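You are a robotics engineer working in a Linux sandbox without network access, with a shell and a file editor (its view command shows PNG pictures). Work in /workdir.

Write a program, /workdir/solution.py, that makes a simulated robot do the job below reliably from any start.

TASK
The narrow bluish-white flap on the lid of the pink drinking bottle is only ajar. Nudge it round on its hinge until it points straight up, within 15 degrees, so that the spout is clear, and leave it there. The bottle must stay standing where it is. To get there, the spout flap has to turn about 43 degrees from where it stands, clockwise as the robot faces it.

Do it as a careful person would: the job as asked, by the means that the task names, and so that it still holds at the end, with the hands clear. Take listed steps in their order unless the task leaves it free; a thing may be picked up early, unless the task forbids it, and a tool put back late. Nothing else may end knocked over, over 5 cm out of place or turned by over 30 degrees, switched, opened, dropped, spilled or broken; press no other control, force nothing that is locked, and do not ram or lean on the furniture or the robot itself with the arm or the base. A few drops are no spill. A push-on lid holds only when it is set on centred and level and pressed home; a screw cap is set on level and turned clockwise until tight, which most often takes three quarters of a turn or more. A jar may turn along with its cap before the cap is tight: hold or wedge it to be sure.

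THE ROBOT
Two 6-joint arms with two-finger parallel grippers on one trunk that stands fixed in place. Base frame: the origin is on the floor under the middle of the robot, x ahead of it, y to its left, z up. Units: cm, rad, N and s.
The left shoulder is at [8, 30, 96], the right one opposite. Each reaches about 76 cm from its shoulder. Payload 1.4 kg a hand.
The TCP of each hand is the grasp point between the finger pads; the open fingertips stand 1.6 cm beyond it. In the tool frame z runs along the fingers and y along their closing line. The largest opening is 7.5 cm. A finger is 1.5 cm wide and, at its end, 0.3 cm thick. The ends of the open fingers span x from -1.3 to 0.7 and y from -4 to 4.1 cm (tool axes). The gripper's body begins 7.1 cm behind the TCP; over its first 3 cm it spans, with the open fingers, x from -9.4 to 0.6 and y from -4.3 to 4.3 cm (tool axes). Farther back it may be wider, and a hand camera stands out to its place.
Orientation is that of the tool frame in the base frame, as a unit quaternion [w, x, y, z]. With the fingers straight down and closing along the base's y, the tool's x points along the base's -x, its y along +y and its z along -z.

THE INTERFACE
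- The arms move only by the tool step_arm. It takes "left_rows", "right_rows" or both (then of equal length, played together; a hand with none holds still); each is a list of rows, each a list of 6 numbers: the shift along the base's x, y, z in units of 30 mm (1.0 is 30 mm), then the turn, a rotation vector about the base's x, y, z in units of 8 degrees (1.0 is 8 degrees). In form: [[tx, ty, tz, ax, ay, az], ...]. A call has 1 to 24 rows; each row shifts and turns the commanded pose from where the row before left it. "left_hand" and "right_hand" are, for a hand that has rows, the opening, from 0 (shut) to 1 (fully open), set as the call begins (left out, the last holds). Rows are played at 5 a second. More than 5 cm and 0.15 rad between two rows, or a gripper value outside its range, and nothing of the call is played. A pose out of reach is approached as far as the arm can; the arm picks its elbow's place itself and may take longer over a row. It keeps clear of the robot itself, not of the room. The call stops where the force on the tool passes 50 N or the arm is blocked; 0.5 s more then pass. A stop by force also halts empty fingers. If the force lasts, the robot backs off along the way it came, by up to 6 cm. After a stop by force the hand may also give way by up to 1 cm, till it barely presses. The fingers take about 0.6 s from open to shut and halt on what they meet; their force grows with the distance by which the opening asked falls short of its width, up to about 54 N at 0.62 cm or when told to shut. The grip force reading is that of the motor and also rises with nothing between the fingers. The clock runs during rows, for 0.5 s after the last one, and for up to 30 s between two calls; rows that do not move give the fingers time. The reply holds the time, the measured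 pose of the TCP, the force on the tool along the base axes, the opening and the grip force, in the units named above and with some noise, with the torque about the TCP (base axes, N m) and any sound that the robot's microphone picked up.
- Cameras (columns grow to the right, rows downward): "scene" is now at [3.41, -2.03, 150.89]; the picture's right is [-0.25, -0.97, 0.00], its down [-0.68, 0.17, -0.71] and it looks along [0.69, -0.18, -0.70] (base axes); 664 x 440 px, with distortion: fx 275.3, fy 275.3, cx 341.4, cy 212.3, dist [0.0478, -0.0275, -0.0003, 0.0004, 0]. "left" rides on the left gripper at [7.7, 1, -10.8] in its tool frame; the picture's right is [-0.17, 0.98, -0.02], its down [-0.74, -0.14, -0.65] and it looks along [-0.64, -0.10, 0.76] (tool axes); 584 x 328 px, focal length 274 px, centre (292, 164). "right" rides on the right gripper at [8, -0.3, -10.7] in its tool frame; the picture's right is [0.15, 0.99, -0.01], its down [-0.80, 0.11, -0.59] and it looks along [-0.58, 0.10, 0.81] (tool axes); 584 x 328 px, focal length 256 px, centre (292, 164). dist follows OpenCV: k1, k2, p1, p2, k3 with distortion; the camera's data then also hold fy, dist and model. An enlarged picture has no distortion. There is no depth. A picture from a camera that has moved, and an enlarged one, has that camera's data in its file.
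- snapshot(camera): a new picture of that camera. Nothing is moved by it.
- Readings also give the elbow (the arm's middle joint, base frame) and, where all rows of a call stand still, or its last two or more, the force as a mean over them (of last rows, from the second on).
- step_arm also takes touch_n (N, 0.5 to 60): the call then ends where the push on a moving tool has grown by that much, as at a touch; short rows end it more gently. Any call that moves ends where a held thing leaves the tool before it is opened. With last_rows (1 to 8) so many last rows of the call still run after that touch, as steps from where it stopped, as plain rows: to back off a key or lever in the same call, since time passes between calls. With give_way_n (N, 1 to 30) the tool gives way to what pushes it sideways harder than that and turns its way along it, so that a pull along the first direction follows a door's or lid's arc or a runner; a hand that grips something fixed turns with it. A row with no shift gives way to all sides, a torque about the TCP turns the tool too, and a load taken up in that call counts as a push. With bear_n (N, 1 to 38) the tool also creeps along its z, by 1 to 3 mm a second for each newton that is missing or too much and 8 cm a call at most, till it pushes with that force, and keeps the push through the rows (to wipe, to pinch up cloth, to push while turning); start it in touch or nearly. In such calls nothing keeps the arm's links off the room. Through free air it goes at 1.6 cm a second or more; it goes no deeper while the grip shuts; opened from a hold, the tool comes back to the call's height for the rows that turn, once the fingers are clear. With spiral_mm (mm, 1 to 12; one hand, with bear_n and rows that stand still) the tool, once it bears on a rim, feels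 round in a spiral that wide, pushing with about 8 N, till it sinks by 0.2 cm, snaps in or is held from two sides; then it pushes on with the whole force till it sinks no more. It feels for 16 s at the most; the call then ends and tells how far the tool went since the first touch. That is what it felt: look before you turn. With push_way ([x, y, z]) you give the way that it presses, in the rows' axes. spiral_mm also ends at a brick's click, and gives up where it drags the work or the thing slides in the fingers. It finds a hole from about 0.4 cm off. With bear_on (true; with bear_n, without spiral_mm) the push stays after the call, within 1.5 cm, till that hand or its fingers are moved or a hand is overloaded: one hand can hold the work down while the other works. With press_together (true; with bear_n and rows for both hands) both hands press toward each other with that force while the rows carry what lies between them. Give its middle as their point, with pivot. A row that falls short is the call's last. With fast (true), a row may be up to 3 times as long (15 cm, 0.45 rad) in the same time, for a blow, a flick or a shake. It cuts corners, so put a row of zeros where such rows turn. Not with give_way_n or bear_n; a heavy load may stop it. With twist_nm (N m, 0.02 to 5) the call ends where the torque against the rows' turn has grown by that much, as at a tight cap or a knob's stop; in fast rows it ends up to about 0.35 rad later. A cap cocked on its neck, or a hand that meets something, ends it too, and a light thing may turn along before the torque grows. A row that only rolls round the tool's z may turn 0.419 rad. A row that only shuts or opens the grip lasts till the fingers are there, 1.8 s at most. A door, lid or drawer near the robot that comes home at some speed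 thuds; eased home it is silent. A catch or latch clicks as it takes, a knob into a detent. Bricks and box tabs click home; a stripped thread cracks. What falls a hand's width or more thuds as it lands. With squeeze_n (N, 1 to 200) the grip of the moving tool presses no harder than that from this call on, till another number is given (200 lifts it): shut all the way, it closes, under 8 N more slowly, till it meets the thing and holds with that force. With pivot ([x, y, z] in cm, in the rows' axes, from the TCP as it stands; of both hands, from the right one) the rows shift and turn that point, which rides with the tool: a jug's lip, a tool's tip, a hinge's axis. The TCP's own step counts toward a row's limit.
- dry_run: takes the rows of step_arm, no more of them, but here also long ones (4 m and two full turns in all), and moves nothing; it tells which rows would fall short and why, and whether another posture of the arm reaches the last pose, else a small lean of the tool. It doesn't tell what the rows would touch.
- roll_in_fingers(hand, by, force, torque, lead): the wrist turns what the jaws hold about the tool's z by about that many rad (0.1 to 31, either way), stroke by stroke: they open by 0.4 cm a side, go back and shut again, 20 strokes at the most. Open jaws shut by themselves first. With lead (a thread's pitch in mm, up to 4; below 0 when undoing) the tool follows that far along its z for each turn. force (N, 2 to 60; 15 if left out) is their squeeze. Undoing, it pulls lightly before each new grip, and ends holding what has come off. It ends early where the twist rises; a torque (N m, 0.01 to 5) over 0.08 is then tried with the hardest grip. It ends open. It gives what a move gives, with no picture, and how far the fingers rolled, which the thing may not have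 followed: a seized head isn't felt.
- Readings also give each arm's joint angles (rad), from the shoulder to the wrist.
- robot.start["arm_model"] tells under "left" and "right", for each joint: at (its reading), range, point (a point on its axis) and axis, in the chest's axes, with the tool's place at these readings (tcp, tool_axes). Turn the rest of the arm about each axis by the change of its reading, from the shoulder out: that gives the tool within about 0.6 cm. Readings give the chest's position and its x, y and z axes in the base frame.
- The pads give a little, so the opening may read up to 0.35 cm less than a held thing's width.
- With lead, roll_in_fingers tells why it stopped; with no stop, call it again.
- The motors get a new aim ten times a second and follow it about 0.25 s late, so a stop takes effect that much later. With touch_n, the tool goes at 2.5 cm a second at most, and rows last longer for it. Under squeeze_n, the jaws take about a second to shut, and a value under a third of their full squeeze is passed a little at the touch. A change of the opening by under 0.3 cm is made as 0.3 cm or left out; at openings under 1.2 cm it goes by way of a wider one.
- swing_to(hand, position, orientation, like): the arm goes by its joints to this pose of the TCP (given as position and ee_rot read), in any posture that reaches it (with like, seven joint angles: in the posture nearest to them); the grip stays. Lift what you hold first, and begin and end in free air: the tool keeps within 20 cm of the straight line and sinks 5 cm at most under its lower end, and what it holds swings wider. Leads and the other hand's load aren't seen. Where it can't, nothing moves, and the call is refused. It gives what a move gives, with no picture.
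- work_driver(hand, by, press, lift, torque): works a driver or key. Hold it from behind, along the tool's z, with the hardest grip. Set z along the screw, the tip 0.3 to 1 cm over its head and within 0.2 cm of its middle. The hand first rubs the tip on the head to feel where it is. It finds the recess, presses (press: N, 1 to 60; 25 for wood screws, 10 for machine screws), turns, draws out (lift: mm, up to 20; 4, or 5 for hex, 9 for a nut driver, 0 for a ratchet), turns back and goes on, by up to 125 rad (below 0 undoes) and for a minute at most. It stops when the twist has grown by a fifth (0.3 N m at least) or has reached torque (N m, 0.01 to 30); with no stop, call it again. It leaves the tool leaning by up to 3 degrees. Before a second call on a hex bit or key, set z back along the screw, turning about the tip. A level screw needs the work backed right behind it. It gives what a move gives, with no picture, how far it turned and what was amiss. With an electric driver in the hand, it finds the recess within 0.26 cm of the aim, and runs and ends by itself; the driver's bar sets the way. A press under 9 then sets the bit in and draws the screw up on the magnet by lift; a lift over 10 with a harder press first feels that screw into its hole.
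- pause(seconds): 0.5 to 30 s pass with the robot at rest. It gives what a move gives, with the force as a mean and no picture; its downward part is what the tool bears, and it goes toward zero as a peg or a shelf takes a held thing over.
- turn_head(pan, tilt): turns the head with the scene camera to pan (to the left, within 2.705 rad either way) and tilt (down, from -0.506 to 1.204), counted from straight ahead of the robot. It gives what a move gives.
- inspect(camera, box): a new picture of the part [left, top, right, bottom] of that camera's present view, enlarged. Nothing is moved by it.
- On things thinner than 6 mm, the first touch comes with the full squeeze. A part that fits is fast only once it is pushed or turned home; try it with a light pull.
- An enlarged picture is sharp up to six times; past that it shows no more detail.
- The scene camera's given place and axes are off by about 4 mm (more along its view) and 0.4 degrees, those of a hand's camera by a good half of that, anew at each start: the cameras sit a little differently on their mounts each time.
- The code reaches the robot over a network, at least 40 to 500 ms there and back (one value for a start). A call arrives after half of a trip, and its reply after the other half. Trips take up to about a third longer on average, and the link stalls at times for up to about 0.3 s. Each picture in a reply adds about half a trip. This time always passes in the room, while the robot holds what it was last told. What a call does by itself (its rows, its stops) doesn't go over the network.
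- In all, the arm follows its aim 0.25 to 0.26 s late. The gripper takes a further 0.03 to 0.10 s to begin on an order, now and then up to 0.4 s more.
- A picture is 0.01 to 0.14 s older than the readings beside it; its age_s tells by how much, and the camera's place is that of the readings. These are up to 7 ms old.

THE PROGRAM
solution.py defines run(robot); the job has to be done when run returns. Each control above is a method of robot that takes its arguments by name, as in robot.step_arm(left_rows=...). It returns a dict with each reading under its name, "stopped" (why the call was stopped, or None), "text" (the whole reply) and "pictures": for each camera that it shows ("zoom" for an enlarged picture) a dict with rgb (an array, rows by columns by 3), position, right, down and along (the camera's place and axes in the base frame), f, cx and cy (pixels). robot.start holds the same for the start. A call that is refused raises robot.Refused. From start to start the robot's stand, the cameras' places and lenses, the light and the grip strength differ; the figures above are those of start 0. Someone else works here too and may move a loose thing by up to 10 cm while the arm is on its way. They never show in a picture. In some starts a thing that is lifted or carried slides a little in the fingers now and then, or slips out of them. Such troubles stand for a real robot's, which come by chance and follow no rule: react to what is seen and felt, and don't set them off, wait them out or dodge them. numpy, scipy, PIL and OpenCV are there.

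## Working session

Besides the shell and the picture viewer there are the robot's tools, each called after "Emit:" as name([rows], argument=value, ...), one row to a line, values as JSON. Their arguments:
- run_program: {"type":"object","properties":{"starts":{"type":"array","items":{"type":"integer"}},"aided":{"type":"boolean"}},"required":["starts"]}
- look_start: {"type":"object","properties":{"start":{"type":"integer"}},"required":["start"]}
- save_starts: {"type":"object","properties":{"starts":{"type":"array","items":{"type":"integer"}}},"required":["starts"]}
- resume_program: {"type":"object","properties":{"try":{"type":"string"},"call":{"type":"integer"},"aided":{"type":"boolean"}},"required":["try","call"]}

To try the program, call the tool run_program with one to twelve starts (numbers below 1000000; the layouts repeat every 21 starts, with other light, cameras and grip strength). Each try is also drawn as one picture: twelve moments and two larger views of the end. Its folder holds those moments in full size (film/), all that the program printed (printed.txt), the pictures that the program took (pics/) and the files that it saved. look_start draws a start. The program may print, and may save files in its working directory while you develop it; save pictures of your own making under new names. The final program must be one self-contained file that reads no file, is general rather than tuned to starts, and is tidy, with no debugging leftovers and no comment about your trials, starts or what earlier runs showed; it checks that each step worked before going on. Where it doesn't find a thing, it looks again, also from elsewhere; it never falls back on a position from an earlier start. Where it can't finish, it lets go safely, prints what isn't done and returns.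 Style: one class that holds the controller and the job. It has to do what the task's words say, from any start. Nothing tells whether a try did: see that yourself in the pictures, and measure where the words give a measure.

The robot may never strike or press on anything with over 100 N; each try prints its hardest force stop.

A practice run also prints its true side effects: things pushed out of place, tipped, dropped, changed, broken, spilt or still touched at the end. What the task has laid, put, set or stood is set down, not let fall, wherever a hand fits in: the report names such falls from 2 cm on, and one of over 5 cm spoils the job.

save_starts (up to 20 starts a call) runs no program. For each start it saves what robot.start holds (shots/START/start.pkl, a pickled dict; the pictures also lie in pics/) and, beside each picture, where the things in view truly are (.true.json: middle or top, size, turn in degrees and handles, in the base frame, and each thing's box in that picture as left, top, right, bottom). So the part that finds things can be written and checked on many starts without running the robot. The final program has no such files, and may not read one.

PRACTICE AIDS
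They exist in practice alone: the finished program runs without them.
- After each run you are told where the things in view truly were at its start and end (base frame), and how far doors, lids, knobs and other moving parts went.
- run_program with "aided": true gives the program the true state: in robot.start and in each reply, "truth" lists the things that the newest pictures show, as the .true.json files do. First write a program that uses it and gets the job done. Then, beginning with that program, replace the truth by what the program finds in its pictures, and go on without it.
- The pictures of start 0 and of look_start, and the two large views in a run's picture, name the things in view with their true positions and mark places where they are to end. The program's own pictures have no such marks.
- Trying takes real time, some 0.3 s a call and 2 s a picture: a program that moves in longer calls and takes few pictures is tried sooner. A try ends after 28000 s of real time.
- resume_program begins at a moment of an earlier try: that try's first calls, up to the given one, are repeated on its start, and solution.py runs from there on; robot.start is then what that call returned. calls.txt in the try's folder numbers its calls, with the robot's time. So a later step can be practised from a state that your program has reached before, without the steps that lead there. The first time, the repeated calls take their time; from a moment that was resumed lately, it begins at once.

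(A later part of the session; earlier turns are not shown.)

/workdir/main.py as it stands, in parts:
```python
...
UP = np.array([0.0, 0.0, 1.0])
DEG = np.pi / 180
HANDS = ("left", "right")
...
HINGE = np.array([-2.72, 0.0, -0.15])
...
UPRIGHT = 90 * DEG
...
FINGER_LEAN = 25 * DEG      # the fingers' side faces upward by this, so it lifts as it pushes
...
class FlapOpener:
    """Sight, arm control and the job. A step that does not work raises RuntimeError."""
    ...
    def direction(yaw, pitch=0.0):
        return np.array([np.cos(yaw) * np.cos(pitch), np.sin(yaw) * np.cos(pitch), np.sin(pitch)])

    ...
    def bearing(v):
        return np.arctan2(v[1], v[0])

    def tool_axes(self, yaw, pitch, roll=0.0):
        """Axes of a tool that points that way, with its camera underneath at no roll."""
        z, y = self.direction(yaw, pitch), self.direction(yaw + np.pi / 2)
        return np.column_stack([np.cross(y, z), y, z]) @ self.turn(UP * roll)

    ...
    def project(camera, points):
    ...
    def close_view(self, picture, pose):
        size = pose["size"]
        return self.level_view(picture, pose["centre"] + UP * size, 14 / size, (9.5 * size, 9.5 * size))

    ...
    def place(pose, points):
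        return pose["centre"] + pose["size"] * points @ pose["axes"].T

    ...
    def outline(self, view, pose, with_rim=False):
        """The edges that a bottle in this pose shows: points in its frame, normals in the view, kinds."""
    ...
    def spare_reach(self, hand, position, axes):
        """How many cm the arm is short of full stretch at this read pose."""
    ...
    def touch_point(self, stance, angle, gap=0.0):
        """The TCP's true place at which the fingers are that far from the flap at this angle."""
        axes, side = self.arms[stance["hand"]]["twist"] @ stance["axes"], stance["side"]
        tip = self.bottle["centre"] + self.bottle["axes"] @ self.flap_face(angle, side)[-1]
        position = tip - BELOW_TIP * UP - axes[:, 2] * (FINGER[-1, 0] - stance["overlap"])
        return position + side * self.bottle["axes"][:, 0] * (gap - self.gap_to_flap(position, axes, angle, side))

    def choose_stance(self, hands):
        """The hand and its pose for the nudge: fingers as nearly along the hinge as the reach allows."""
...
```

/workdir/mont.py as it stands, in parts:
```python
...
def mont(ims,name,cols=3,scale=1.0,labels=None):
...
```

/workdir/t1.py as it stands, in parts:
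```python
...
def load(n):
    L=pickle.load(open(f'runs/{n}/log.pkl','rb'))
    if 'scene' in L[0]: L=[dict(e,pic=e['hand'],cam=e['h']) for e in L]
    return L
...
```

```bash
cd /workdir && cat devwrap.py && cat runs/010_start3/log.txt | head -80 && ls runs && cat mont.py && cat t1.py | head -40
```

```text
import pickle as _pk, time as _tm
np.set_printoptions(precision=2, suppress=True, linewidth=200)
class _Spy:
    def __init__(s, r): s._r = r; s.start = r.start; s.Refused = r.Refused; s.truth = r.start.get('truth'); s.t0=s.truth
    def __getattr__(s, n):
        def call(**k):
            o = getattr(s._r, n)(**k)
            if o.get('pictures') and o.get('truth') and any(t['name']=='spout flap' for t in o['truth']): s.truth = o['truth']
            return o
        return call
def _truth(tr):
    f = [t for t in tr or [] if t['name'] == 'spout flap']
    if not f: return None
    f = f[0]; ax = np.array(f['axis']); ax[2] = 0; ax /= np.linalg.norm(ax); u = np.cross(UP, ax)
    s = np.linalg.norm(np.array(f['handles'][0]) - f['pivot']) / 7.46
    A = np.c_[u, np.cross(UP, u), UP]
    return dict(centre=np.array(f['pivot']) - s * A @ HINGE, axes=A, size=s, angle=np.radians(f['now']), pivot=np.array(f['pivot']))
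class Dev(FlapOpener):
    log = []; txt = []; worst = 0; minfit=[9,9]; maxerr=0
    def say(s, *a): s.txt.append(' '.join(str(x) for x in a))
    def fit_bottle(s, picture, lids, expected, spread):
        p = super().fit_bottle(picture, lids, expected, spread)
        hand = 'free' in picture
        T = _truth(s.robot.truth)
        pic=dict(picture)
        if hand: pic['free']=pic['free'].astype(np.uint8)
        s.log.append(dict(pic=pic, hand=s.hand if hand else None, expected=expected, spread=spread, fit=p, T=T, lids=lids, state={k: v for k, v in s.state.items() if k not in ('pictures','truth','text')}, bottle=s.bottle and dict(s.bottle), eye=s.head['position']))
        mv = np.linalg.norm(T['pivot'] - _truth(s.robot.t0)['pivot']) if T else 0
        Dev.worst = max(Dev.worst, mv)
        if hand: Dev.minfit=[min(Dev.minfit[0],p['fit']),min(Dev.minfit[1],p['flap_fit'])]
        s.say('  ', 'hand' if hand else 'head', 'fit %.2f lid %.2f flap %.2f ang %.1f' % (p['fit'], p['lid_fit'], p['flap_fit'], p['angle'] / DEG),
              'true %.1f moved %.1f dyaw %.1f' % (T['angle'] / DEG, mv, s.rotvec(p['axes'] @ T['axes'].T)[2] / DEG) if T else '')
        return p
    def look_from_hand(s, *a, **k):
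        r=super().look_from_hand(*a, **k)
        arm = s.arms[s.hand]; T = _truth(s.robot.truth)
        s.say('      size %.3f' % s.bottle['size'], '(%.3f)' % T['size'] if T else '', 'shift', arm['shift'], 'twist', (s.rotvec(arm['twist']) / DEG).round(1), 'tcp', (s.true_pose()[0] - s.bottle['centre']) @ s.bottle['axes'])
        return r
    def move(s, goals, *a, **k):
        super().move(goals, *a, **k)
        for h, (p, R) in goals.items():
            e=s.reading(h)[0] - p
            if s.way_back: Dev.maxerr=max(Dev.maxerr,np.linalg.norm(e))
            s.say('t', s.state['t'], h, p, 'err', e)
    def choose_stance(s, hands):
        st = super().choose_stance(hands)
        s.last='%s skew %.0f pitch %.0f ov %.1f spare %.1f cost %.1f' % (st['hand'], np.arcsin(st['side']*st['inward'] @ s.bottle['axes'][:, 0]) / DEG, np.arcsin(st['axes'][2, 2]) / DEG, st['overlap'], st['spare'], st['cost'])
        s.say('stance', s.last)
        return st
def run(robot):
    d = Dev(_Spy(robot))
    try: d.run()
    finally:
        T = _truth(d.robot.truth)
        print(getattr(d,'last',''), '| size %.3f/%.3f' % (d.bottle['size'] if d.bottle else 0, T['size'] if T else 0), 'moved %.1f minfit %.2f %.2f maxerr %.2f' % (Dev.worst,*Dev.minfit,Dev.maxerr))
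        _pk.dump(dict(start={k: v for k, v in robot.start.items()}, log=d.log), open('log.pkl', 'wb')); open('log.txt', 'w').write('\n'.join(d.txt) + '\n')
t 1.4 left [39.81 29.94 95.5 ] err [ 0.14 -0.01  0.15]
t 1.4 right [ 39.69 -29.8   95.41] err [0.14 0.01 0.17]
t 4.7 left [ 39.01  29.99 100.99] err [-0.03 -0.02 -0.07]
t 4.7 right [ 39.01 -29.98 100.99] err [ 0.09 -0.13 -0.05]
   head fit 0.51 lid 0.58 flap 0.44 ang 12.4 true 40.0 moved 0.0 dyaw 176.9
   head fit 0.41 lid 0.33 flap 0.46 ang 16.0 true 40.0 moved 0.0 dyaw 169.8
   head fit 0.85 lid 0.84 flap 0.85 ang 44.1 true 40.0 moved 0.0 dyaw -2.8
stance right skew 15 pitch -2 ov 0.9 spare 2.4 cost 1.8
t 10.0 right [ 46.21 -16.22 106.3 ] err [ 0.01  0.24 -0.25]
   head fit 0.85 lid 0.86 flap 0.84 ang 44.1 true 40.0 moved 0.0 dyaw -3.0
   hand fit 0.65 lid 0.71 flap 0.61 ang 40.4 true 40.0 moved 0.0 dyaw 0.4
      size 0.990 (0.995) shift [-0.76  1.52 -0.53] twist [ 1.6 -0.1 -3.4] tcp [-17.17 -26.12   4.27]
stance right skew 34 pitch 13 ov 0.9 spare 1.6 cost 5.0
stance right skew 34 pitch 13 ov 0.9 spare 1.6 cost 5.0
t 14.2 right [ 63.08 -16.16 101.78] err [ 0.18 -0.1   0.47]
   hand fit 0.74 lid 0.78 flap 0.70 ang 40.4 true 40.0 moved 0.0 dyaw -0.0
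      size 0.995 (0.995) shift [-0.64  1.   -0.39] twist [ 1.4  1.5 -3. ] tcp [ -4.49 -15.13   0.91]
t 16.7 right [ 67.84 -14.56 101.63] err [-0.03  0.01 -0.04]
   hand fit 0.72 lid 0.81 flap 0.65 ang 39.8 true 40.0 moved 0.0 dyaw -0.0
      size 0.994 (0.995) shift [-0.41  0.49 -0.38] twist [ 1.4  1.9 -3. ] tcp [ -1.77 -10.9    0.16]
stance right skew 28 pitch 13 ov 0.9 spare 1.4 cost 5.2
t 20.1 right [ 72.34 -13.75 104.86] err [ 0.12 -0.13  0.18]
   hand fit 0.81 lid 0.84 flap 0.78 ang 39.3 true 40.0 moved 0.0 dyaw 0.1
      size 0.993 (0.995) shift [-0.51  0.69 -0.47] twist [ 1.7  1.7 -3.1] tcp [ 0.99 -7.08  3.48]
t 22.4 right [ 74.75 -13.18 104.94] err [-0.04  0.24 -0.01]
   hand fit 0.78 lid 0.73 flap 0.89 ang 39.7 true 40.0 moved 0.0 dyaw 0.2
      size 0.992 (0.995) shift [-0.52  0.23 -0.51] twist [ 1.7  1.4 -3.2] tcp [ 2.32 -5.15  3.29]
t 24.7 right [ 77.05 -11.9  105.06] err [-0.01  0.04  0.1 ]
   hand fit 0.84 lid 0.84 flap 0.99 ang 39.0 true 40.0 moved 0.0 dyaw 0.2
      size 0.992 (0.995) shift [-0.57  0.1  -0.62] twist [ 1.4  1.3 -3.3] tcp [ 3.34 -2.88  3.39]
t 27.0 right [ 79.5  -11.02 105.11] err [ 0.04 -0.02  0.03]
   hand fit 0.87 lid 0.87 flap 0.00 ang 39.0 true 40.0 moved 0.0 dyaw 0.2
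t 29.5 right [ 71.   -13.87 105.64] err [ 0.06 -0.2  -0.43]
t 33.2 right [ 38.07 -22.4  100.99] err [0.05 0.13 0.82]
   head fit 0.83 lid 0.83 flap 0.84 ang 44.0 true 40.0 moved 0.0 dyaw -3.0
stance right skew 28 pitch 13 ov 0.9 spare 1.3 cost 8.8
t 36.0 right [ 51.1  -15.97 103.69] err [ 0.17 -0.04 -0.03]
   head fit 0.84 lid 0.84 flap 0.84 ang 44.2 true 40.0 moved 0.0 dyaw -3.1
   hand fit 0.72 lid 0.77 flap 0.69 ang 39.9 true 40.0 moved 0.0 dyaw 0.5
      size 0.992 (0.995) shift [-0.55  1.31 -0.53] twist [ 1.6  0.5 -3.6] tcp [-13.36 -22.85   2.08]
stance right skew 28 pitch 13 ov 0.9 spare 1.4 cost 5.0
stance right skew 28 pitch 13 ov 0.9 spare 1.4 cost 5.0
t 39.8 right [ 63.39 -17.52 101.58] err [0.1  0.   0.28]
   hand fit 0.72 lid 0.78 flap 0.68 ang 40.0 true 40.0 moved 0.0 dyaw 0.2
      size 0.992 (0.995) shift [-0.74  1.01 -0.23] twist [ 1.2  1.9 -3.3] tcp [ -3.41 -15.87   0.59]
t 42.3 right [ 68.32 -15.65 101.28] err [-0.01  0.12  0.01]
   hand fit 0.78 lid 0.79 flap 0.78 ang 40.2 true 40.0 moved 0.0 dyaw 0.1
      size 0.992 (0.995) shift [-0.51  0.53 -0.42] twist [ 1.3  1.4 -3.2] tcp [ -0.8  -11.29  -0.18]
stance right skew 28 pitch 13 ov 0.9 spare 1.3 cost 5.5
t 45.8 right [ 72.37 -13.76 104.93] err [ 0.05 -0.01  0.29]
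   hand fit 0.80 lid 0.85 flap 0.73 ang 39.8 true 40.0 moved 0.0 dyaw 0.1
      size 0.992 (0.995) shift [-0.42  0.36 -0.5 ] twist [ 1.6  1.2 -3.2] tcp [ 1.16 -7.22  3.65]
t 48.0 right [ 74.64 -12.82 104.99] err [ 0.09  0.03 -0.19]
   hand fit 0.81 lid 0.78 flap 0.89 ang 40.1 true 40.0 moved 0.0 dyaw 0.2
      size 0.991 (0.995) shift [-0.51  0.21 -0.59] twist [ 1.6  1.1 -3.3] tcp [ 2.22 -5.07  3.12]
t 50.3 right [ 77.06 -11.86 105.12] err [-0.08  0.11  0.09]
   hand fit 0.83 lid 0.83 flap 0.92 ang 37.4 true 40.0 moved 0.0 dyaw 0.3
      size 0.991 (0.995) shift [-0.53  0.11 -0.67] twist [ 1.4  1.  -3.4] tcp [ 3.2  -2.84  3.44]
t 52.6 right [ 79.58 -11.1  104.94] err [ 0.09 -0.14  0.03]
   hand fit 0.84 lid 0.84 flap 0.00 ang 37.4 true 40.0 moved 0.0 dyaw 0.3
t 55.1 right [ 71.13 -14.07 105.47] err [ 0.14 -0.16 -0.47]
t 58.8 right [ 38.09 -22.49 100.99] err [-0.11  0.21  0.63]
   head fit 0.84 lid 0.84 flap 0.85 ang 44.0 true 40.0 moved 0.0 dyaw -2.9
stance right skew 28 pitch 13 ov 0.9 spare 1.3 cost 8.7
t 61.5 right [ 51.07 -15.98 103.73] err [ 0.4  -0.07  0.27]
   head fit 0.84 lid 0.85 flap 0.84 ang 44.2 true 40.0 moved 0.0 dyaw -3.1
   hand fit 0.72 lid 0.77 flap 0.69 ang 40.4 true 40.0 moved 0.0 dyaw 0.6
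      size 0.991 (0.995) shift [-0.77  1.37 -0.59] twist [ 1.6  0.  -3.8] tcp [-13.26 -22.77   2.26]
stance right skew 28 pitch 13 ov 0.9 spare 1.4 cost 5.3
stance right skew 28 pitch 13 ov 0.9 spare 1.4 cost 5.3
t 65.3 right [ 63.43 -17.54 101.74] err [0.01 0.03 0.26]
   hand fit 0.71 lid 0.80 flap 0.64 ang 40.4 true 40.0 moved 0.0 dyaw 0.5
      size 0.991 (0.995) shift [-0.93  1.15 -0.14] twist [ 1.2  1.7 -3.6] tcp [ -3.56 -15.83   0.71]
t 67.8 right [ 68.33 -15.75 101.28] err [-0.06  0.11 -0.02]
   hand fit 0.79 lid 0.78 flap 0.79 ang 40.2 true 40.0 moved 0.0 dyaw 0.1
      size 0.991 (0.995) shift [-0.61  0.55 -0.35] twist [ 1.2  1.3 -3.3] tcp [ -0.71 -11.35  -0.24]
stance right skew 28 pitch 13 ov 0.9 spare 1.4 cost 5.2
t 71.2 right [ 72.31 -13.78 104.96] err [ 0.11 -0.01  0.17]
   hand fit 0.79 lid 0.84 flap 0.72 ang 40.0 true 40.0 moved 0.0 dyaw 0.2
      size 0.991 (0.995) shift [-0.57  0.41 -0.43] twist [ 1.5  1.1 -3.3] tcp [ 1.15 -7.22  3.55]
003_start0
003_start3
004_start0
005_start0
006_start0
007_start11
007_start3
007_start6
010_start11
010_start3
010_start6
import sys,pickle,numpy as np,cv2
from PIL import Image
def mont(ims,name,cols=3,scale=1.0,labels=None):
    h=max(i.shape[0] for i in ims); w=max(i.shape[1] for i in ims)
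    rows=(len(ims)+cols-1)//cols
    W=np.zeros((rows*h,cols*w,3),np.uint8)
    for k,i in enumerate(ims):
        if i.ndim==2: i=np.dstack([i]*3)
        i=np.ascontiguousarray(i).copy()
        if labels: cv2.putText(i,str(labels[k]),(4,int(16/scale)),0,0.5/scale,(255,255,0),max(1,int(1/scale+.3)))
        W[(k//cols)*h:(k//cols)*h+i.shape[0],(k%cols)*w:(k%cols)*w+i.shape[1]]=i
    if scale!=1: W=cv2.resize(W,None,fx=scale,fy=scale,interpolation=cv2.INTER_AREA)
    Image.fromarray(W).save(name)
from vis import *
from mont import *
import time
v=V()
np.set_printoptions(precision=2,suppress=True,linewidth=200)
def truth(e):
    f=[t for t in e['truth'] if t['name']=='spout flap']
    if not f: return None
    f=f[0]
    ax=np.array(f['axis']);ax[2]=0;ax=unit(ax);u=np.cross(UP,ax)
    s=np.linalg.norm(np.array(f['handles'][0])-f['pivot'])/7.46
    A=np.c_[u,np.cross(UP,u),UP]
    return dict(centre=np.array(f['pivot'])-s*A@HINGE,axes=A,size=s,angle=np.radians(f['now']))
def load(n):
    L=pickle.load(open(f'runs/{n}/log.pkl','rb'))
    if 'scene' in L[0]: L=[dict(e,pic=e['hand'],cam=e['h']) for e in L]
    return L
if __name__=='__main__':
  ims=[];lab=[]
  for n in sys.argv[1:]:
    for e in load(n):
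        if e['tag'] in('wide','wide0','sin','spushed'): continue
        T=truth(e)
        if T is None: continue
        pic=e['pic']; hand=e['cam']!='scene'
        c=v.spot_lids(pic,T,(5,5),[.92,.96,1,1.04,1.08],2)
        fits=[v.refine(v.close_view(pic,p),p,T,(0.1 if hand else .01,.1,.03 if hand else .2)) for p in c]
        p=max(fits,key=lambda p:p['lid_fit']+p['flap_fit'])
        E=T['axes']@p['axes'].T
        tcp=np.array(e['st'][e['cam']+'_position']) if hand else p['centre']
        err=T['centre']+E@(tcp-p['centre'])-tcp
        print(n[4:],e['tag'],'sc %.2f fit %.2f %.2f'%(p['score'],p['lid_fit'],p['flap_fit']),'true-read',err,np.degrees(Rot.from_matrix(E).as_rotvec()).round(1),'dang %.1f'%np.degrees(p['angle']-T['angle']))
        ims.append(v.draw(pic,p)); lab.append(n[9:]+e['tag'])
  mont(ims[:24],'a.png',6,0.75,lab)
```

```bash
cd /workdir && sed -n 268,450p main.py
```

```text
        lines = [(np.c_[marks, np.interp(marks, *profile.T)], side * FLAP_HALF_WIDTH)
                 for profile in (FLAP_UNDER, FLAP_OVER) for side in (-1, 1)]
        points = np.array([[self.flap_points(*line, angle) for line in lines] for angle in angles])
        edges = cv2.GaussianBlur(view["edges"], (0, 0), 0.1 * view["per_cm"])
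        scores = np.zeros((len(yaws), len(angles)))
        for i, yaw in enumerate(yaws):
            pixels = self.project(view, self.place(dict(lid, axes=lid["axes"] @ self.turn(UP * yaw)), points))
            normal = (self.unit(pixels[:, 0, -1] - pixels[:, 0, 2])[:, ::-1] * [1, -1])[:, None]
            offsets = (pixels * normal[:, None]).sum(-1, keepdims=True)
            low, high = (np.take_along_axis(pixels, pick(offsets, 1, keepdims=True), 1)[:, 0]
                         for pick in (np.argmin, np.argmax))
            edge = ((self.sample(edges, low) + self.sample(edges, high)) * self.doubled(normal)).sum(-1) / 2
            margin = normal * 0.3 * view["per_cm"]
            beside = (self.sample(view["redness"], low - margin) + self.sample(view["redness"], high + margin)) / 2
            bluer = beside - self.sample(view["redness"], (low + high) / 2)
            scores[i] = (edge + 0.15 * np.tanh(bluer / 0.04)).mean(1)
        found = []
        for _ in range(3):
            i, j = np.unravel_index(scores.argmax(), scores.shape)
            found.append(dict(lid, axes=lid["axes"] @ self.turn(UP * yaws[i]), angle=angles[j]))
            scores[np.ix_(np.cos(yaws - yaws[i]) > np.cos(0.3), abs(angles - angles[j]) < 0.15)] = -np.inf
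        return found

    def nearest_edges(self, view, pixels, normals, reach):
        """For each pixel, how far along its normal the nearest clear edge lies, and how clear it is."""
        steps = np.arange(-1.6 * reach, 1.6 * reach, 0.25)
        lines = pixels[:, None] + steps[:, None] * normals[:, None]
        dx, dy = self.sample(view["dx"], lines), self.sample(view["dy"], lines)
        nx, ny = normals.T[..., None, None]
        across, along = np.linalg.norm(dx * nx + dy * ny, axis=-1), np.linalg.norm(dx * ny - dy * nx, axis=-1)
        peak = np.zeros(across.shape, bool)
        peak[:, 1:-1] = (across[:, 1:-1] >= across[:, :-2]) & (across[:, 1:-1] > across[:, 2:])
        strength = np.maximum(across - 1.5 * along, 0) * peak
        best = (np.sqrt(strength) * np.exp(-0.5 * (steps / reach) ** 2)).argmax(1)
        power = strength[np.arange(len(best)), best] ** 2
        return steps[best], power / (power + 0.5 * view["grain"])

    def refine(self, view, pose, expected, spread):
        """Draws the outline onto the edges, and tells how much of the lid's and the flap's lies on them.

        spread tells how far the place (cm), tilt, yaw and flap angle (rad) may well be from those expected.
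        """
        per_unit = view["per_cm"] * pose["size"]
        pull = np.repeat(spread, [3, 2, 1, 1]) ** -2.0
        pose = dict(pose)
        for reach in (0.6, 0.45, 0.3, 0.2, 0.15, 0.12, 0.12):
            points, normals, kinds = self.outline(view, pose)
            points = self.place(pose, points)
            pixels = self.project(view, points)
            miss, clear = self.nearest_edges(view, pixels, normals, reach * per_unit)
            miss /= per_unit
            seen = self.sample(view["seen"], pixels) > 0.9
            swing = np.cross(points - self.place(pose, HINGE), pose["axes"][:, 1]) * (kinds == FLAP_EDGE)[:, None]
            motions = [*np.eye(3), *(np.cross(axis, points - pose["centre"]) for axis in np.eye(3)), swing]
            slopes = np.column_stack([((self.project(view, points + 1e-3 * motion) - pixels) * normals).sum(1)
                                      for motion in motions]) / (1e-3 * per_unit)
            astray = np.r_[expected["centre"] - pose["centre"], self.rotvec(expected["axes"] @ pose["axes"].T),
                           0 if None in (pose["angle"], expected["angle"]) else expected["angle"] - pose["angle"]]
            trust = clear * seen * np.where(kinds == INNER_EDGE, 0.3, 1.0) / (0.15 + reach / 2) ** 2
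            step = np.zeros(7)
            for _ in range(4):
                weighted = slopes.T * trust / (1 + ((miss - slopes @ step) / (0.4 * reach)) ** 2)
                step = np.linalg.solve(weighted @ slopes + np.diag(pull), weighted @ miss + pull * astray)
            pose.update(centre=pose["centre"] + step[:3], axes=self.turn(step[3:6]) @ pose["axes"])
            if pose["angle"] is not None:
                pose["angle"] += step[6]
        hit = clear * seen * np.exp(-0.5 * ((miss - slopes @ step) / 0.08) ** 2)
        for name, part in (("lid_fit", kinds == LID_EDGE), ("flap_fit", kinds == FLAP_EDGE),
                           ("fit", kinds != INNER_EDGE)):
            pose[name] = hit[part].sum() / max(seen[part].sum(), 0.3 * part.sum(), 1)
        return pose

    def fit_bottle(self, picture, lids, expected, spread):
        """The best fit of lid and flap that grows from any of these places of the lid."""
        widest = min(2 * spread[2], np.pi)
        yaws = np.arange(-widest, widest, min(4 * DEG, widest))
        angles = np.arange(15, 135, 2) * DEG
        if expected["angle"] is not None:
            angles = expected["angle"] + np.linspace(-3, 3, 25) * spread[3]
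        fits = []
        for lid in lids:
            view = self.close_view(picture, lid)
            lid = self.refine(view, lid, expected, spread)
            fits += [lid] if lid["angle"] is not None else []
            fits += [self.refine(view, pose, expected, spread) for pose in self.spot_flaps(view, lid, yaws, angles)]
        return max(fits, key=lambda pose: pose["lid_fit"] + pose["flap_fit"])

    # ---------------------------------------------------------------- finding the bottle

    def bare_lid(self, centre):
        size = self.bottle["size"] if self.bottle else USUAL_SIZE
        return dict(centre=centre, axes=np.eye(3), size=size, angle=None)

    def likely_places(self, picture, distance, pitches):
        """Places all over a wide picture, at about that distance, where something looks like the lid."""
        found = []
        for yaw, pitch in itertools.product(np.arange(-40, 41, 20) * DEG, np.array(pitches) * DEG):
            ray = self.direction(self.bearing(picture["along"]) + yaw, pitch)
            found += self.spot_lids(picture, self.bare_lid(picture["position"] + distance * ray),
                                    (0.185 * distance, 0.115 * distance), 0.72 * 1.06 ** np.arange(11))
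        return [pose["centre"] for pose in self.distinct(picture, found, 6, 4.0)]

    def places_to_look(self):
        """Yields ever more places for the bottle, turning the head and moving the arms for new views."""
        if self.bottle:
            yield self.bottle["centre"]
        first_pan = self.state["head pan, tilt"][0]
        for swing in (0.0, 0.3):
            if swing:
                self.withdraw()
                self.move({hand: self.rest_pose(hand, swing * side) for hand, side in zip(HANDS, (1, -1))})
            for pan in (None, first_pan + 0.7, first_pan - 0.7):
                yield from self.likely_places(self.wide_picture(pan), 82.0, (-22, -34, -46, -58))
            self.wide_picture(first_pan)
            for hand in HANDS:
                picture = self.robot.snapshot(camera=hand)["pictures"][hand]
                yield from self.likely_places(picture, 50.0, (-16, -4, 8))[:3]

    def wide_picture(self, pan=None):
        if pan is not None:
            self.state = self.robot.turn_head(pan=float(np.clip(pan, -1.8, 1.8)), tilt=0.65)
        self.head = self.robot.snapshot(camera="scene")["pictures"]["scene"]
        return self.head

    def look_from_head(self, place):
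        """The bottle as the head camera shows it near that place, or None."""
        picture = self.enlarge("scene", self.head, place + UP, 12.0)
        guess = self.bare_lid(place)
        lids = self.spot_lids(picture, guess, (10, 6), 1.05 ** np.arange(-5, 6))
        pose = self.fit_bottle(picture, lids[:2], guess, (30.0, 0.01, 10.0, 1.0))
        return pose if min(pose["lid_fit"], pose["flap_fit"]) > 0.42 and pose["fit"] > 0.55 else None

    def survey(self):
        """Finds the bottle and the flap's angle with the head camera."""
        for place in self.places_to_look():
            pose = self.look_from_head(place)
            if pose:
                self.bottle = dict(pose, axes=self.turn(UP * self.bearing(pose["axes"][:, 0])))
                return
        raise RuntimeError("the bottle with its flap is nowhere to be seen")

    # ---------------------------------------------------------------- placing the hand by its camera

    @staticmethod
    def resized(pose, eye, size):
        """The bottle of another size that looks the same from the eye."""
        return dict(pose, size=size, centre=eye + (pose["centre"] - eye) * size / pose["size"])

    def as_read(self, pose):
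        """Where the working hand's camera, going by the readings, finds a bottle in this pose."""
        arm, position = self.arms[self.hand], self.reading(self.hand)[0]
        return dict(pose, axes=arm["twist"].T @ pose["axes"],
                    centre=position + arm["twist"].T @ (pose["centre"] - position - arm["shift"]))

    def look_from_hand(self, slack, sizes=None):
        """Finds the bottle within slack (cm) of where it should be, and from that the hand's true pose."""
        arm, bottle, eye = self.arms[self.hand], self.bottle, self.head["position"]
        expected = self.as_read(bottle)
        picture = self.hand_picture(expected["centre"] + UP, 7 + 1.3 * slack)
        lids = []
        for size in [bottle["size"]] if sizes is None else sizes:
            guess = self.as_read(self.resized(bottle, eye, size))
            lids += self.spot_lids(picture, guess, (slack, slack), 1.04 ** np.arange(-2, 3))
        lids = [self.resized(lid, picture["position"], bottle["size"]) for lid in self.distinct(picture, lids, 3, 0.8)]
        pose = self.fit_bottle(picture, [expected] + lids, expected,
                               (0.25 * slack ** 2, 0.015 * slack, 0.015 * slack, 0.15))
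        if pose["fit"] < 0.42 or pose["flap_fit"] < 0.25:
            raise RuntimeError("the hand camera does not show the bottle where it was")
        position = self.reading(self.hand)[0]
        twist = bottle["axes"] @ pose["axes"].T
        sighting = dict(hand=self.hand, position=position, lever=np.linalg.norm(pose["centre"] - position),
                        shift=eye + twist @ (position - picture["position"]) - position,
                        per_size=(bottle["centre"] - eye - twist @ (pose["centre"] - picture["position"]))
                        / bottle["size"])
        size = self.best_size(self.sightings + [sighting])
        shift = sighting["shift"] + size * sighting["per_size"]
        if np.linalg.norm(shift - arm["shift"]) > slack:
            raise RuntimeError("the bottle is no longer where it was")
        self.sightings.append(sighting)
        self.bottle = dict(self.resized(bottle, eye, size), angle=pose["angle"])
        arm.update(shift=shift, twist=twist)

    @staticmethod
```

```bash
cd /workdir && cat > show.py <<'EOF'
import sys,pickle,numpy as np,cv2
from mont import mont
import main
from main import *
class R: pass
def mk(start):
    r=R(); r.start=start; return FlapOpener(r)
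def draw(F,pic,pose):
    im=pic['rgb'].copy()
    if 'free' in pic:
        fr=pic['free'].astype(np.uint8); cs,_=cv2.findContours(1-fr,cv2.RETR_LIST,cv2.CHAIN_APPROX_SIMPLE); cv2.drawContours(im,cs,-1,(0,255,255),1)
        pic=dict(pic,free=fr.astype(np.float32))
    v=F.close_view(pic,pose)
    p,n,k=F.outline(v,pose)
    px=F.project(pic,F.place(pose,p))
    for (x,y),kk in zip(px,k):
        if 0<=x<im.shape[1] and 0<=y<im.shape[0]: cv2.circle(im,(int(round(x)),int(round(y))),1,[(0,255,0),(255,0,0),(0,0,255)][kk],-1)
    return im
if __name__=='__main__':
    D=pickle.load(open(f'runs/{sys.argv[1]}/log.pkl','rb')); F=mk(D['start'])
    a,b=int(sys.argv[2]),int(sys.argv[3]); cols=int(sys.argv[4]) if len(sys.argv)>4 else 3
    sc=float(sys.argv[5]) if len(sys.argv)>5 else .75
    L=D['log'][a:b]
    mont([draw(F,e['pic'],e['fit']) for e in L],'a.png',cols,sc,['%d %s f%.2f l%.2f fl%.2f a%.0f'%(a+i,e['hand'],e['fit']['fit'],e['fit']['lid_fit'],e['fit']['flap_fit'],e['fit']['angle']/DEG) for i,e in enumerate(L)])
EOF
python show.py 010_start3 5 11
```

```text
(no output)
```

View /workdir/a.png

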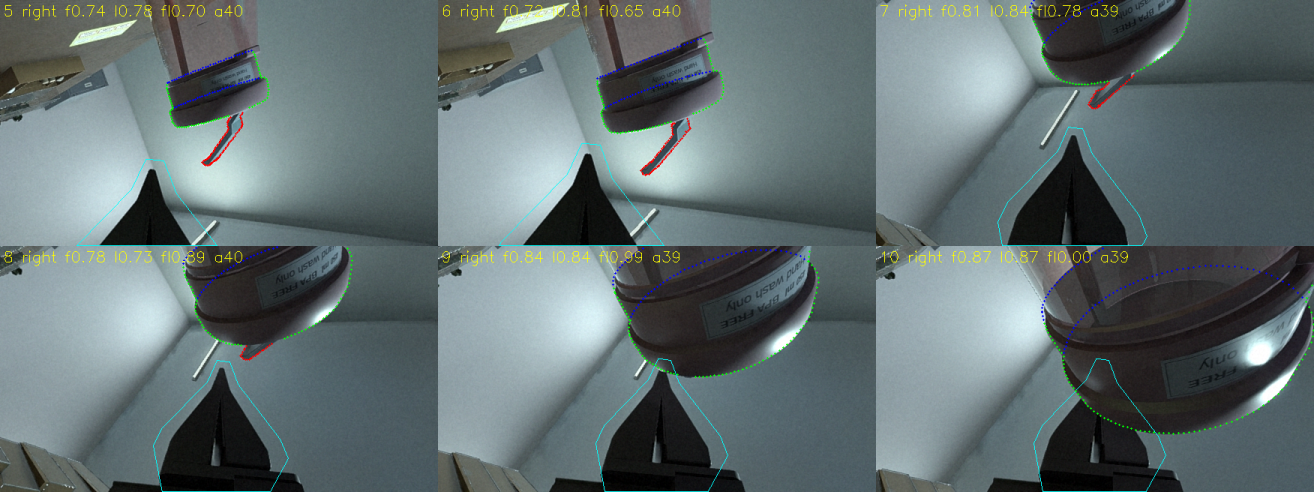

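```bash
cd /workdir && cat > t3.py <<'EOF'
from show import *
import json,glob
np.set_printoptions(precision=2,suppress=True,linewidth=200)
def tru(tr):
    f=[t for t in tr if t['name']=='spout flap']
    if not f: return None
    f=f[0]; ax=np.array(f['axis']); ax[2]=0; ax/=np.linalg.norm(ax); u=np.cross(UP,ax)
    s=np.linalg.norm(np.array(f['handles'][0])-f['pivot'])/7.46
    A=np.c_[u,np.cross(UP,u),UP]
    return dict(centre=np.array(f['pivot'])-s*A@HINGE,axes=A,size=s,angle=np.radians(f['now']))
def shot(n):
    st=pickle.load(open(f'shots/{n}/start.pkl','rb'))
    for j in glob.glob(f'shots/{n}/pics/*.true.json'):
        t=json.load(open(j))
        t=t if isinstance(t,list) else t.get('things',t)
        T=tru(t)
        if T: return st,T
    return st,None
if __name__=='__main__':
  for n in map(int,sys.argv[1:]):
    st,T=shot(n); F=mk(st); F.bottle=T
    s=F.choose_stance(HANDS); hand=s['hand']; arm=F.arms[hand]
    print(n,hand,T['centre'],T['size'],np.degrees(F.bearing(T['axes'][:,0])))
    away=T['axes'][:,0]
    for swing in range(-24,31,6):
        yaw=F.bearing(T['centre']-arm['shoulder'])+swing*DEG; inw=F.direction(yaw)
        row='swing %3d skew %3.0f '%(swing,np.arcsin(inw@away)/DEG)
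        for pitch in (-12,-7,-2,3,8,13,18):
            S=dict(hand=hand,side=1,inward=inw,overlap=.9,gap=1.3,axes=F.tool_axes(yaw,pitch*DEG,FINGER_LEAN*np.sign(np.cross(away,inw)[2])))
            ends=F.touch_point(S,T['angle'],S['gap']),F.touch_point(S,UPRIGHT)
            sp=[F.spare_reach(hand,e,S['axes']) for e in ends]
            cl=min(np.linalg.norm((e+S['axes']@arm['camera']['position']-T['centre'])[:2]) for e in (*ends,(ends[0]+ends[1])/2))-4.68*T['size']
            row+=' | %4.1f %4.1f c%3.1f'%(*sp,cl)
        print(row)
EOF
python t3.py 3 6 0; cat runs/010_start6/log.txt | tail -32
```

```text
3 right [ 76.46  -7.56 101.95] 0.9947609095791908 -40.539151741483444
swing -24 skew  55  | -5.6 -3.1 c1.1 | -4.0 -1.7 c0.9 | -2.6 -0.4 c0.7 | -1.5  0.5 c0.3 | -0.7  1.3 c-0.1 | -0.1  1.7 c-0.5 |  0.2  1.9 c-1.1
swing -18 skew  49  | -4.0 -1.9 c3.2 | -2.4 -0.4 c3.0 | -1.1  0.9 c2.6 | -0.1  1.8 c2.1 |  0.6  2.6 c1.5 |  1.0  3.0 c0.7 |  1.1  3.1 c-0.1
swing -12 skew  43  | -3.3 -1.1 c4.3 | -1.9  0.3 c3.9 | -0.7  1.6 c3.4 |  0.2  2.6 c2.7 |  0.9  3.3 c2.0 |  1.4  3.8 c1.4 |  1.5  4.0 c0.5
swing  -6 skew  37  | -3.1 -0.8 c5.0 | -1.7  0.8 c4.6 | -0.5  2.0 c4.0 |  0.4  3.0 c3.4 |  1.1  3.7 c2.7 |  1.5  4.2 c1.9 |  1.6  4.4 c1.0
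swing   0 skew  31  | -3.2 -0.7 c5.6 | -1.8  0.7 c5.2 | -0.6  2.0 c4.6 |  0.3  3.0 c4.0 |  0.9  3.8 c3.2 |  1.3  4.2 c2.4 |  1.4  4.4 c1.5
swing   6 skew  25  | -3.6 -0.9 c6.1 | -2.2  0.6 c5.7 | -1.1  1.8 c5.1 | -0.1  2.8 c4.5 |  0.5  3.5 c3.7 |  0.9  4.0 c2.9 |  0.9  4.2 c2.0
swing  12 skew  19  | -4.2 -1.3 c6.7 | -2.9  0.1 c6.2 | -1.7  1.4 c5.6 | -0.8  2.3 c4.9 | -0.2  3.1 c4.2 |  0.2  3.5 c3.4 |  0.2  3.7 c2.5
swing  18 skew  13  | -5.0 -2.0 c7.2 | -3.7 -0.5 c6.7 | -2.6  0.6 c6.1 | -1.7  1.6 c5.4 | -1.1  2.4 c4.7 | -0.7  2.8 c3.8 | -0.7  3.0 c2.9
swing  24 skew   7  | -6.0 -2.9 c7.7 | -4.7 -1.4 c7.2 | -3.6 -0.2 c6.6 | -2.7  0.7 c5.9 | -2.2  1.5 c5.1 | -1.9  1.9 c4.3 | -1.9  2.0 c3.4
swing  30 skew   1  | -7.2 -3.9 c8.1 | -5.9 -2.5 c7.6 | -4.8 -1.3 c7.0 | -4.0 -0.3 c6.3 | -3.4  0.3 c5.6 | -3.2  0.7 c4.7 | -3.3  0.8 c3.8
6 right [76.61 -3.94 99.95] 0.9770821525009074 87.70938995736148
swing -24 skew  -1  | -5.8 -3.3 c8.0 | -4.5 -2.0 c7.6 | -3.5 -0.9 c7.1 | -2.8  0.0 c6.5 | -2.3  0.6 c5.8 | -2.1  0.9 c5.0 | -2.2  0.9 c4.2
swing -18 skew   5  | -4.8 -2.5 c7.5 | -3.5 -1.1 c7.1 | -2.5  0.0 c6.6 | -1.7  0.9 c6.0 | -1.2  1.5 c5.3 | -1.0  1.9 c4.6 | -1.1  1.9 c3.8
swing -12 skew  11  | -3.9 -1.8 c7.0 | -2.7 -0.5 c6.6 | -1.6  0.7 c6.1 | -0.8  1.6 c5.6 | -0.3  2.2 c4.9 | -0.1  2.6 c4.2 | -0.1  2.7 c3.3
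swing  -6 skew  17  | -3.3 -1.4 c6.6 | -2.1 -0.0 c6.1 | -1.0  1.1 c5.7 | -0.2  2.0 c5.1 |  0.3  2.7 c4.4 |  0.6  3.0 c3.7 |  0.6  3.1 c2.9
swing   0 skew  23  | -3.0 -1.2 c6.0 | -1.7  0.2 c5.6 | -0.6  1.4 c5.2 |  0.2  2.3 c4.6 |  0.8  2.9 c4.0 |  1.0  3.3 c3.2 |  1.0  3.4 c2.4
swing   6 skew  29  | -2.8 -1.2 c5.5 | -1.5  0.2 c5.2 | -0.4  1.3 c4.7 |  0.4  2.3 c4.1 |  1.0  2.9 c3.5 |  1.2  3.3 c2.8 |  1.2  3.4 c2.0
swing  12 skew  35  | -2.9 -1.4 c4.9 | -1.6 -0.1 c4.6 | -0.5  1.1 c4.1 |  0.3  2.0 c3.6 |  0.9  2.6 c3.0 |  1.2  3.0 c2.3 |  1.2  3.1 c1.5
swing  18 skew  41  | -3.3 -1.9 c4.2 | -2.0 -0.6 c3.9 | -0.9  0.6 c3.5 |  0.0  1.5 c3.2 |  0.6  2.1 c2.5 |  0.8  2.4 c1.8 |  0.8  2.4 c1.1
swing  24 skew  47  | -3.9 -2.8 c3.4 | -2.5 -1.4 c3.3 | -1.4 -0.2 c3.0 | -0.6  0.6 c2.5 | -0.1  1.2 c1.9 |  0.2  1.5 c1.2 |  0.2  1.5 c0.7
swing  30 skew  53  | -5.3 -4.0 c1.3 | -3.8 -2.6 c1.5 | -2.6 -1.4 c1.5 | -1.7 -0.6 c1.2 | -1.1  0.0 c0.9 | -0.8  0.3 c0.4 | -0.8  0.3 c-0.1
0 left [ 75.27   5.91 102.65] 1.0021396081268452 84.23211110208587
swing -24 skew -38  | -3.0 -4.1 c7.5 | -1.6 -2.7 c7.1 | -0.4 -1.4 c6.6 |  0.5 -0.4 c6.0 |  1.1  0.3 c5.3 |  1.5  0.7 c4.6 |  1.5  0.9 c3.8
swing -18 skew -32  | -1.9 -3.2 c7.8 | -0.5 -1.7 c7.3 |  0.7 -0.5 c6.8 |  1.6  0.5 c6.2 |  2.3  1.3 c5.5 |  2.6  1.7 c4.8 |  2.7  1.9 c4.0
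swing -12 skew -26  | -1.0 -2.5 c8.0 |  0.4 -1.0 c7.6 |  1.6  0.2 c7.0 |  2.5  1.3 c6.4 |  3.2  2.0 c5.7 |  3.6  2.5 c5.0 |  3.7  2.7 c4.2
swing  -6 skew -20  | -0.3 -2.0 c8.2 |  1.1 -0.5 c7.8 |  2.3  0.8 c7.3 |  3.2  1.8 c6.7 |  3.9  2.6 c6.0 |  4.4  3.1 c5.2 |  4.5  3.3 c4.4
swing   0 skew -14  |  0.1 -1.7 c8.5 |  1.6 -0.2 c8.0 |  2.8  1.0 c7.5 |  3.7  2.1 c6.8 |  4.4  2.9 c6.1 |  4.9  3.4 c5.3 |  5.0  3.6 c4.4
swing   6 skew  -8  |  0.4 -1.6 c8.4 |  1.8 -0.2 c8.0 |  3.0  1.1 c7.4 |  4.0  2.1 c6.8 |  4.7  2.9 c6.0 |  5.1  3.4 c5.2 |  5.3  3.6 c4.3
swing  12 skew  -2  |  0.4 -1.8 c8.4 |  1.9 -0.3 c7.9 |  3.1  1.0 c7.3 |  4.0  2.0 c6.7 |  4.7  2.8 c6.0 |  5.2  3.3 c5.1 |  5.3  3.5 c4.3
swing  18 skew   4  |  0.2 -2.1 c8.1 |  1.7 -0.6 c7.6 |  2.9  0.6 c7.0 |  3.8  1.6 c6.4 |  4.5  2.4 c5.6 |  4.9  2.9 c4.8 |  5.0  3.1 c3.9
swing  24 skew  10  | -0.2 -2.7 c7.7 |  1.2 -1.2 c7.2 |  2.4  0.0 c6.6 |  3.4  1.0 c6.0 |  4.1  1.8 c5.3 |  4.4  2.3 c4.4 |  4.5  2.4 c3.6
swing  30 skew  16  | -0.8 -3.4 c7.2 |  0.6 -2.0 c6.8 |  1.8 -0.7 c6.2 |  2.7  0.3 c5.6 |  3.4  1.0 c4.8 |  3.7  1.4 c4.0 |  3.8  1.6 c3.2
t 19.4 right [ 66.96  -2.4  104.94] err [0.07 0.03 0.28]
   hand fit 0.85 lid 0.89 flap 0.83 ang 39.9 true 40.0 moved 0.0 dyaw -2.1
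      size 0.937 (0.977) shift [-0.44  0.44 -0.42] twist [-3.5  6.1  0.2] tcp [1.65 7.08 3.33]
t 21.6 right [ 69.02  -1.84 105.26] err [ 0.02 -0.11 -0.12]
   hand fit 0.82 lid 0.80 flap 0.83 ang 40.0 true 40.0 moved 0.0 dyaw -2.1
      size 0.937 (0.977) shift [-0.5   0.42 -0.44] twist [-3.4  6.1  0.2] tcp [2.19 5.17 3.22]
t 23.9 right [ 71.41  -0.91 105.29] err [0.02 0.04 0.2 ]
   hand fit 0.79 lid 0.90 flap 0.73 ang 40.2 true 40.0 moved 0.0 dyaw -2.0
      size 0.938 (0.977) shift [-0.68  0.37 -0.63] twist [-3.3  6.   0.1] tcp [3.38 3.09 3.43]
t 26.4 right [ 73.97   0.04 105.45] err [ 0.16 -0.3  -0.  ]
   hand fit 0.75 lid 0.68 flap 0.80 ang 40.0 true 40.0 moved 0.0 dyaw -1.8
      size 0.940 (0.977) shift [-1.19  0.75 -1.12] twist [-3.3  5.9 -0.2] tcp [4.52 1.14 3.01]
t 28.9 right [ 74.55  -1.5  105.82] err [-0.14  0.28 -1.  ]
t 31.6 right [ 74.45  -2.89 106.89] err [ 0.09  0.13 -0.03]
   hand fit 0.80 lid 0.80 flap 0.81 ang 44.6 true 44.4 moved 0.1 dyaw -1.9
      size 0.943 (0.978) shift [-1.33  0.89 -1.64] twist [-3.1  6.1 -0. ] tcp [2.18 0.9  4.07]
t 34.0 right [ 74.75  -3.64 107.52] err [-0.    0.04  0.54]
   hand fit 0.79 lid 0.86 flap 0.74 ang 55.7 true 55.7 moved 0.0 dyaw -2.1
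      size 0.945 (0.979) shift [-1.25  0.95 -1.94] twist [-3.   6.3  0.2] tcp [1.42 0.73 5.1 ]
t 36.5 right [ 74.75  -5.02 108.36] err [-0.05  0.1  -0.2 ]
   hand fit 0.75 lid 0.83 flap 0.69 ang 71.5 true 72.3 moved 0.0 dyaw -2.6
      size 0.947 (0.982) shift [-1.08  0.85 -1.92] twist [-3.1  6.1  0.7] tcp [0.01 0.61 5.3 ]
t 38.9 right [ 74.63  -5.7  108.72] err [ 0.04 -0.05 -0.38]
   hand fit 0.69 lid 0.80 flap 0.63 ang 81.7 true 82.5 moved 0.0 dyaw -3.1
      size 0.948 (0.981) shift [-0.99  0.85 -1.95] twist [-3.   5.9  1.1] tcp [-0.82  0.58  5.52]
t 41.3 right [ 74.56  -6.63 108.78] err [ 0.08 -0.03  0.34]
   hand fit 0.71 lid 0.71 flap 0.71 ang 93.5 true 93.3 moved 0.0 dyaw -4.0
      size 0.949 (0.986) shift [-0.76  0.8  -1.91] twist [-2.4  5.8  2.1] tcp [-1.76  0.35  6.36]
t 44.1 right [ 74.79  -4.59 109.12] err [-0.05 -0.07  0.77]
t 46.2 right [ 66.37  -7.97 110.39] err [-0.09  0.46 -0.33]
t 49.9 right [ 36.91 -18.85 101.02] err [ 0.09 -0.41  0.57]
   head fit 0.78 lid 0.83 flap 0.74 ang 93.0 true 93.9 moved 0.1 dyaw 3.8
```

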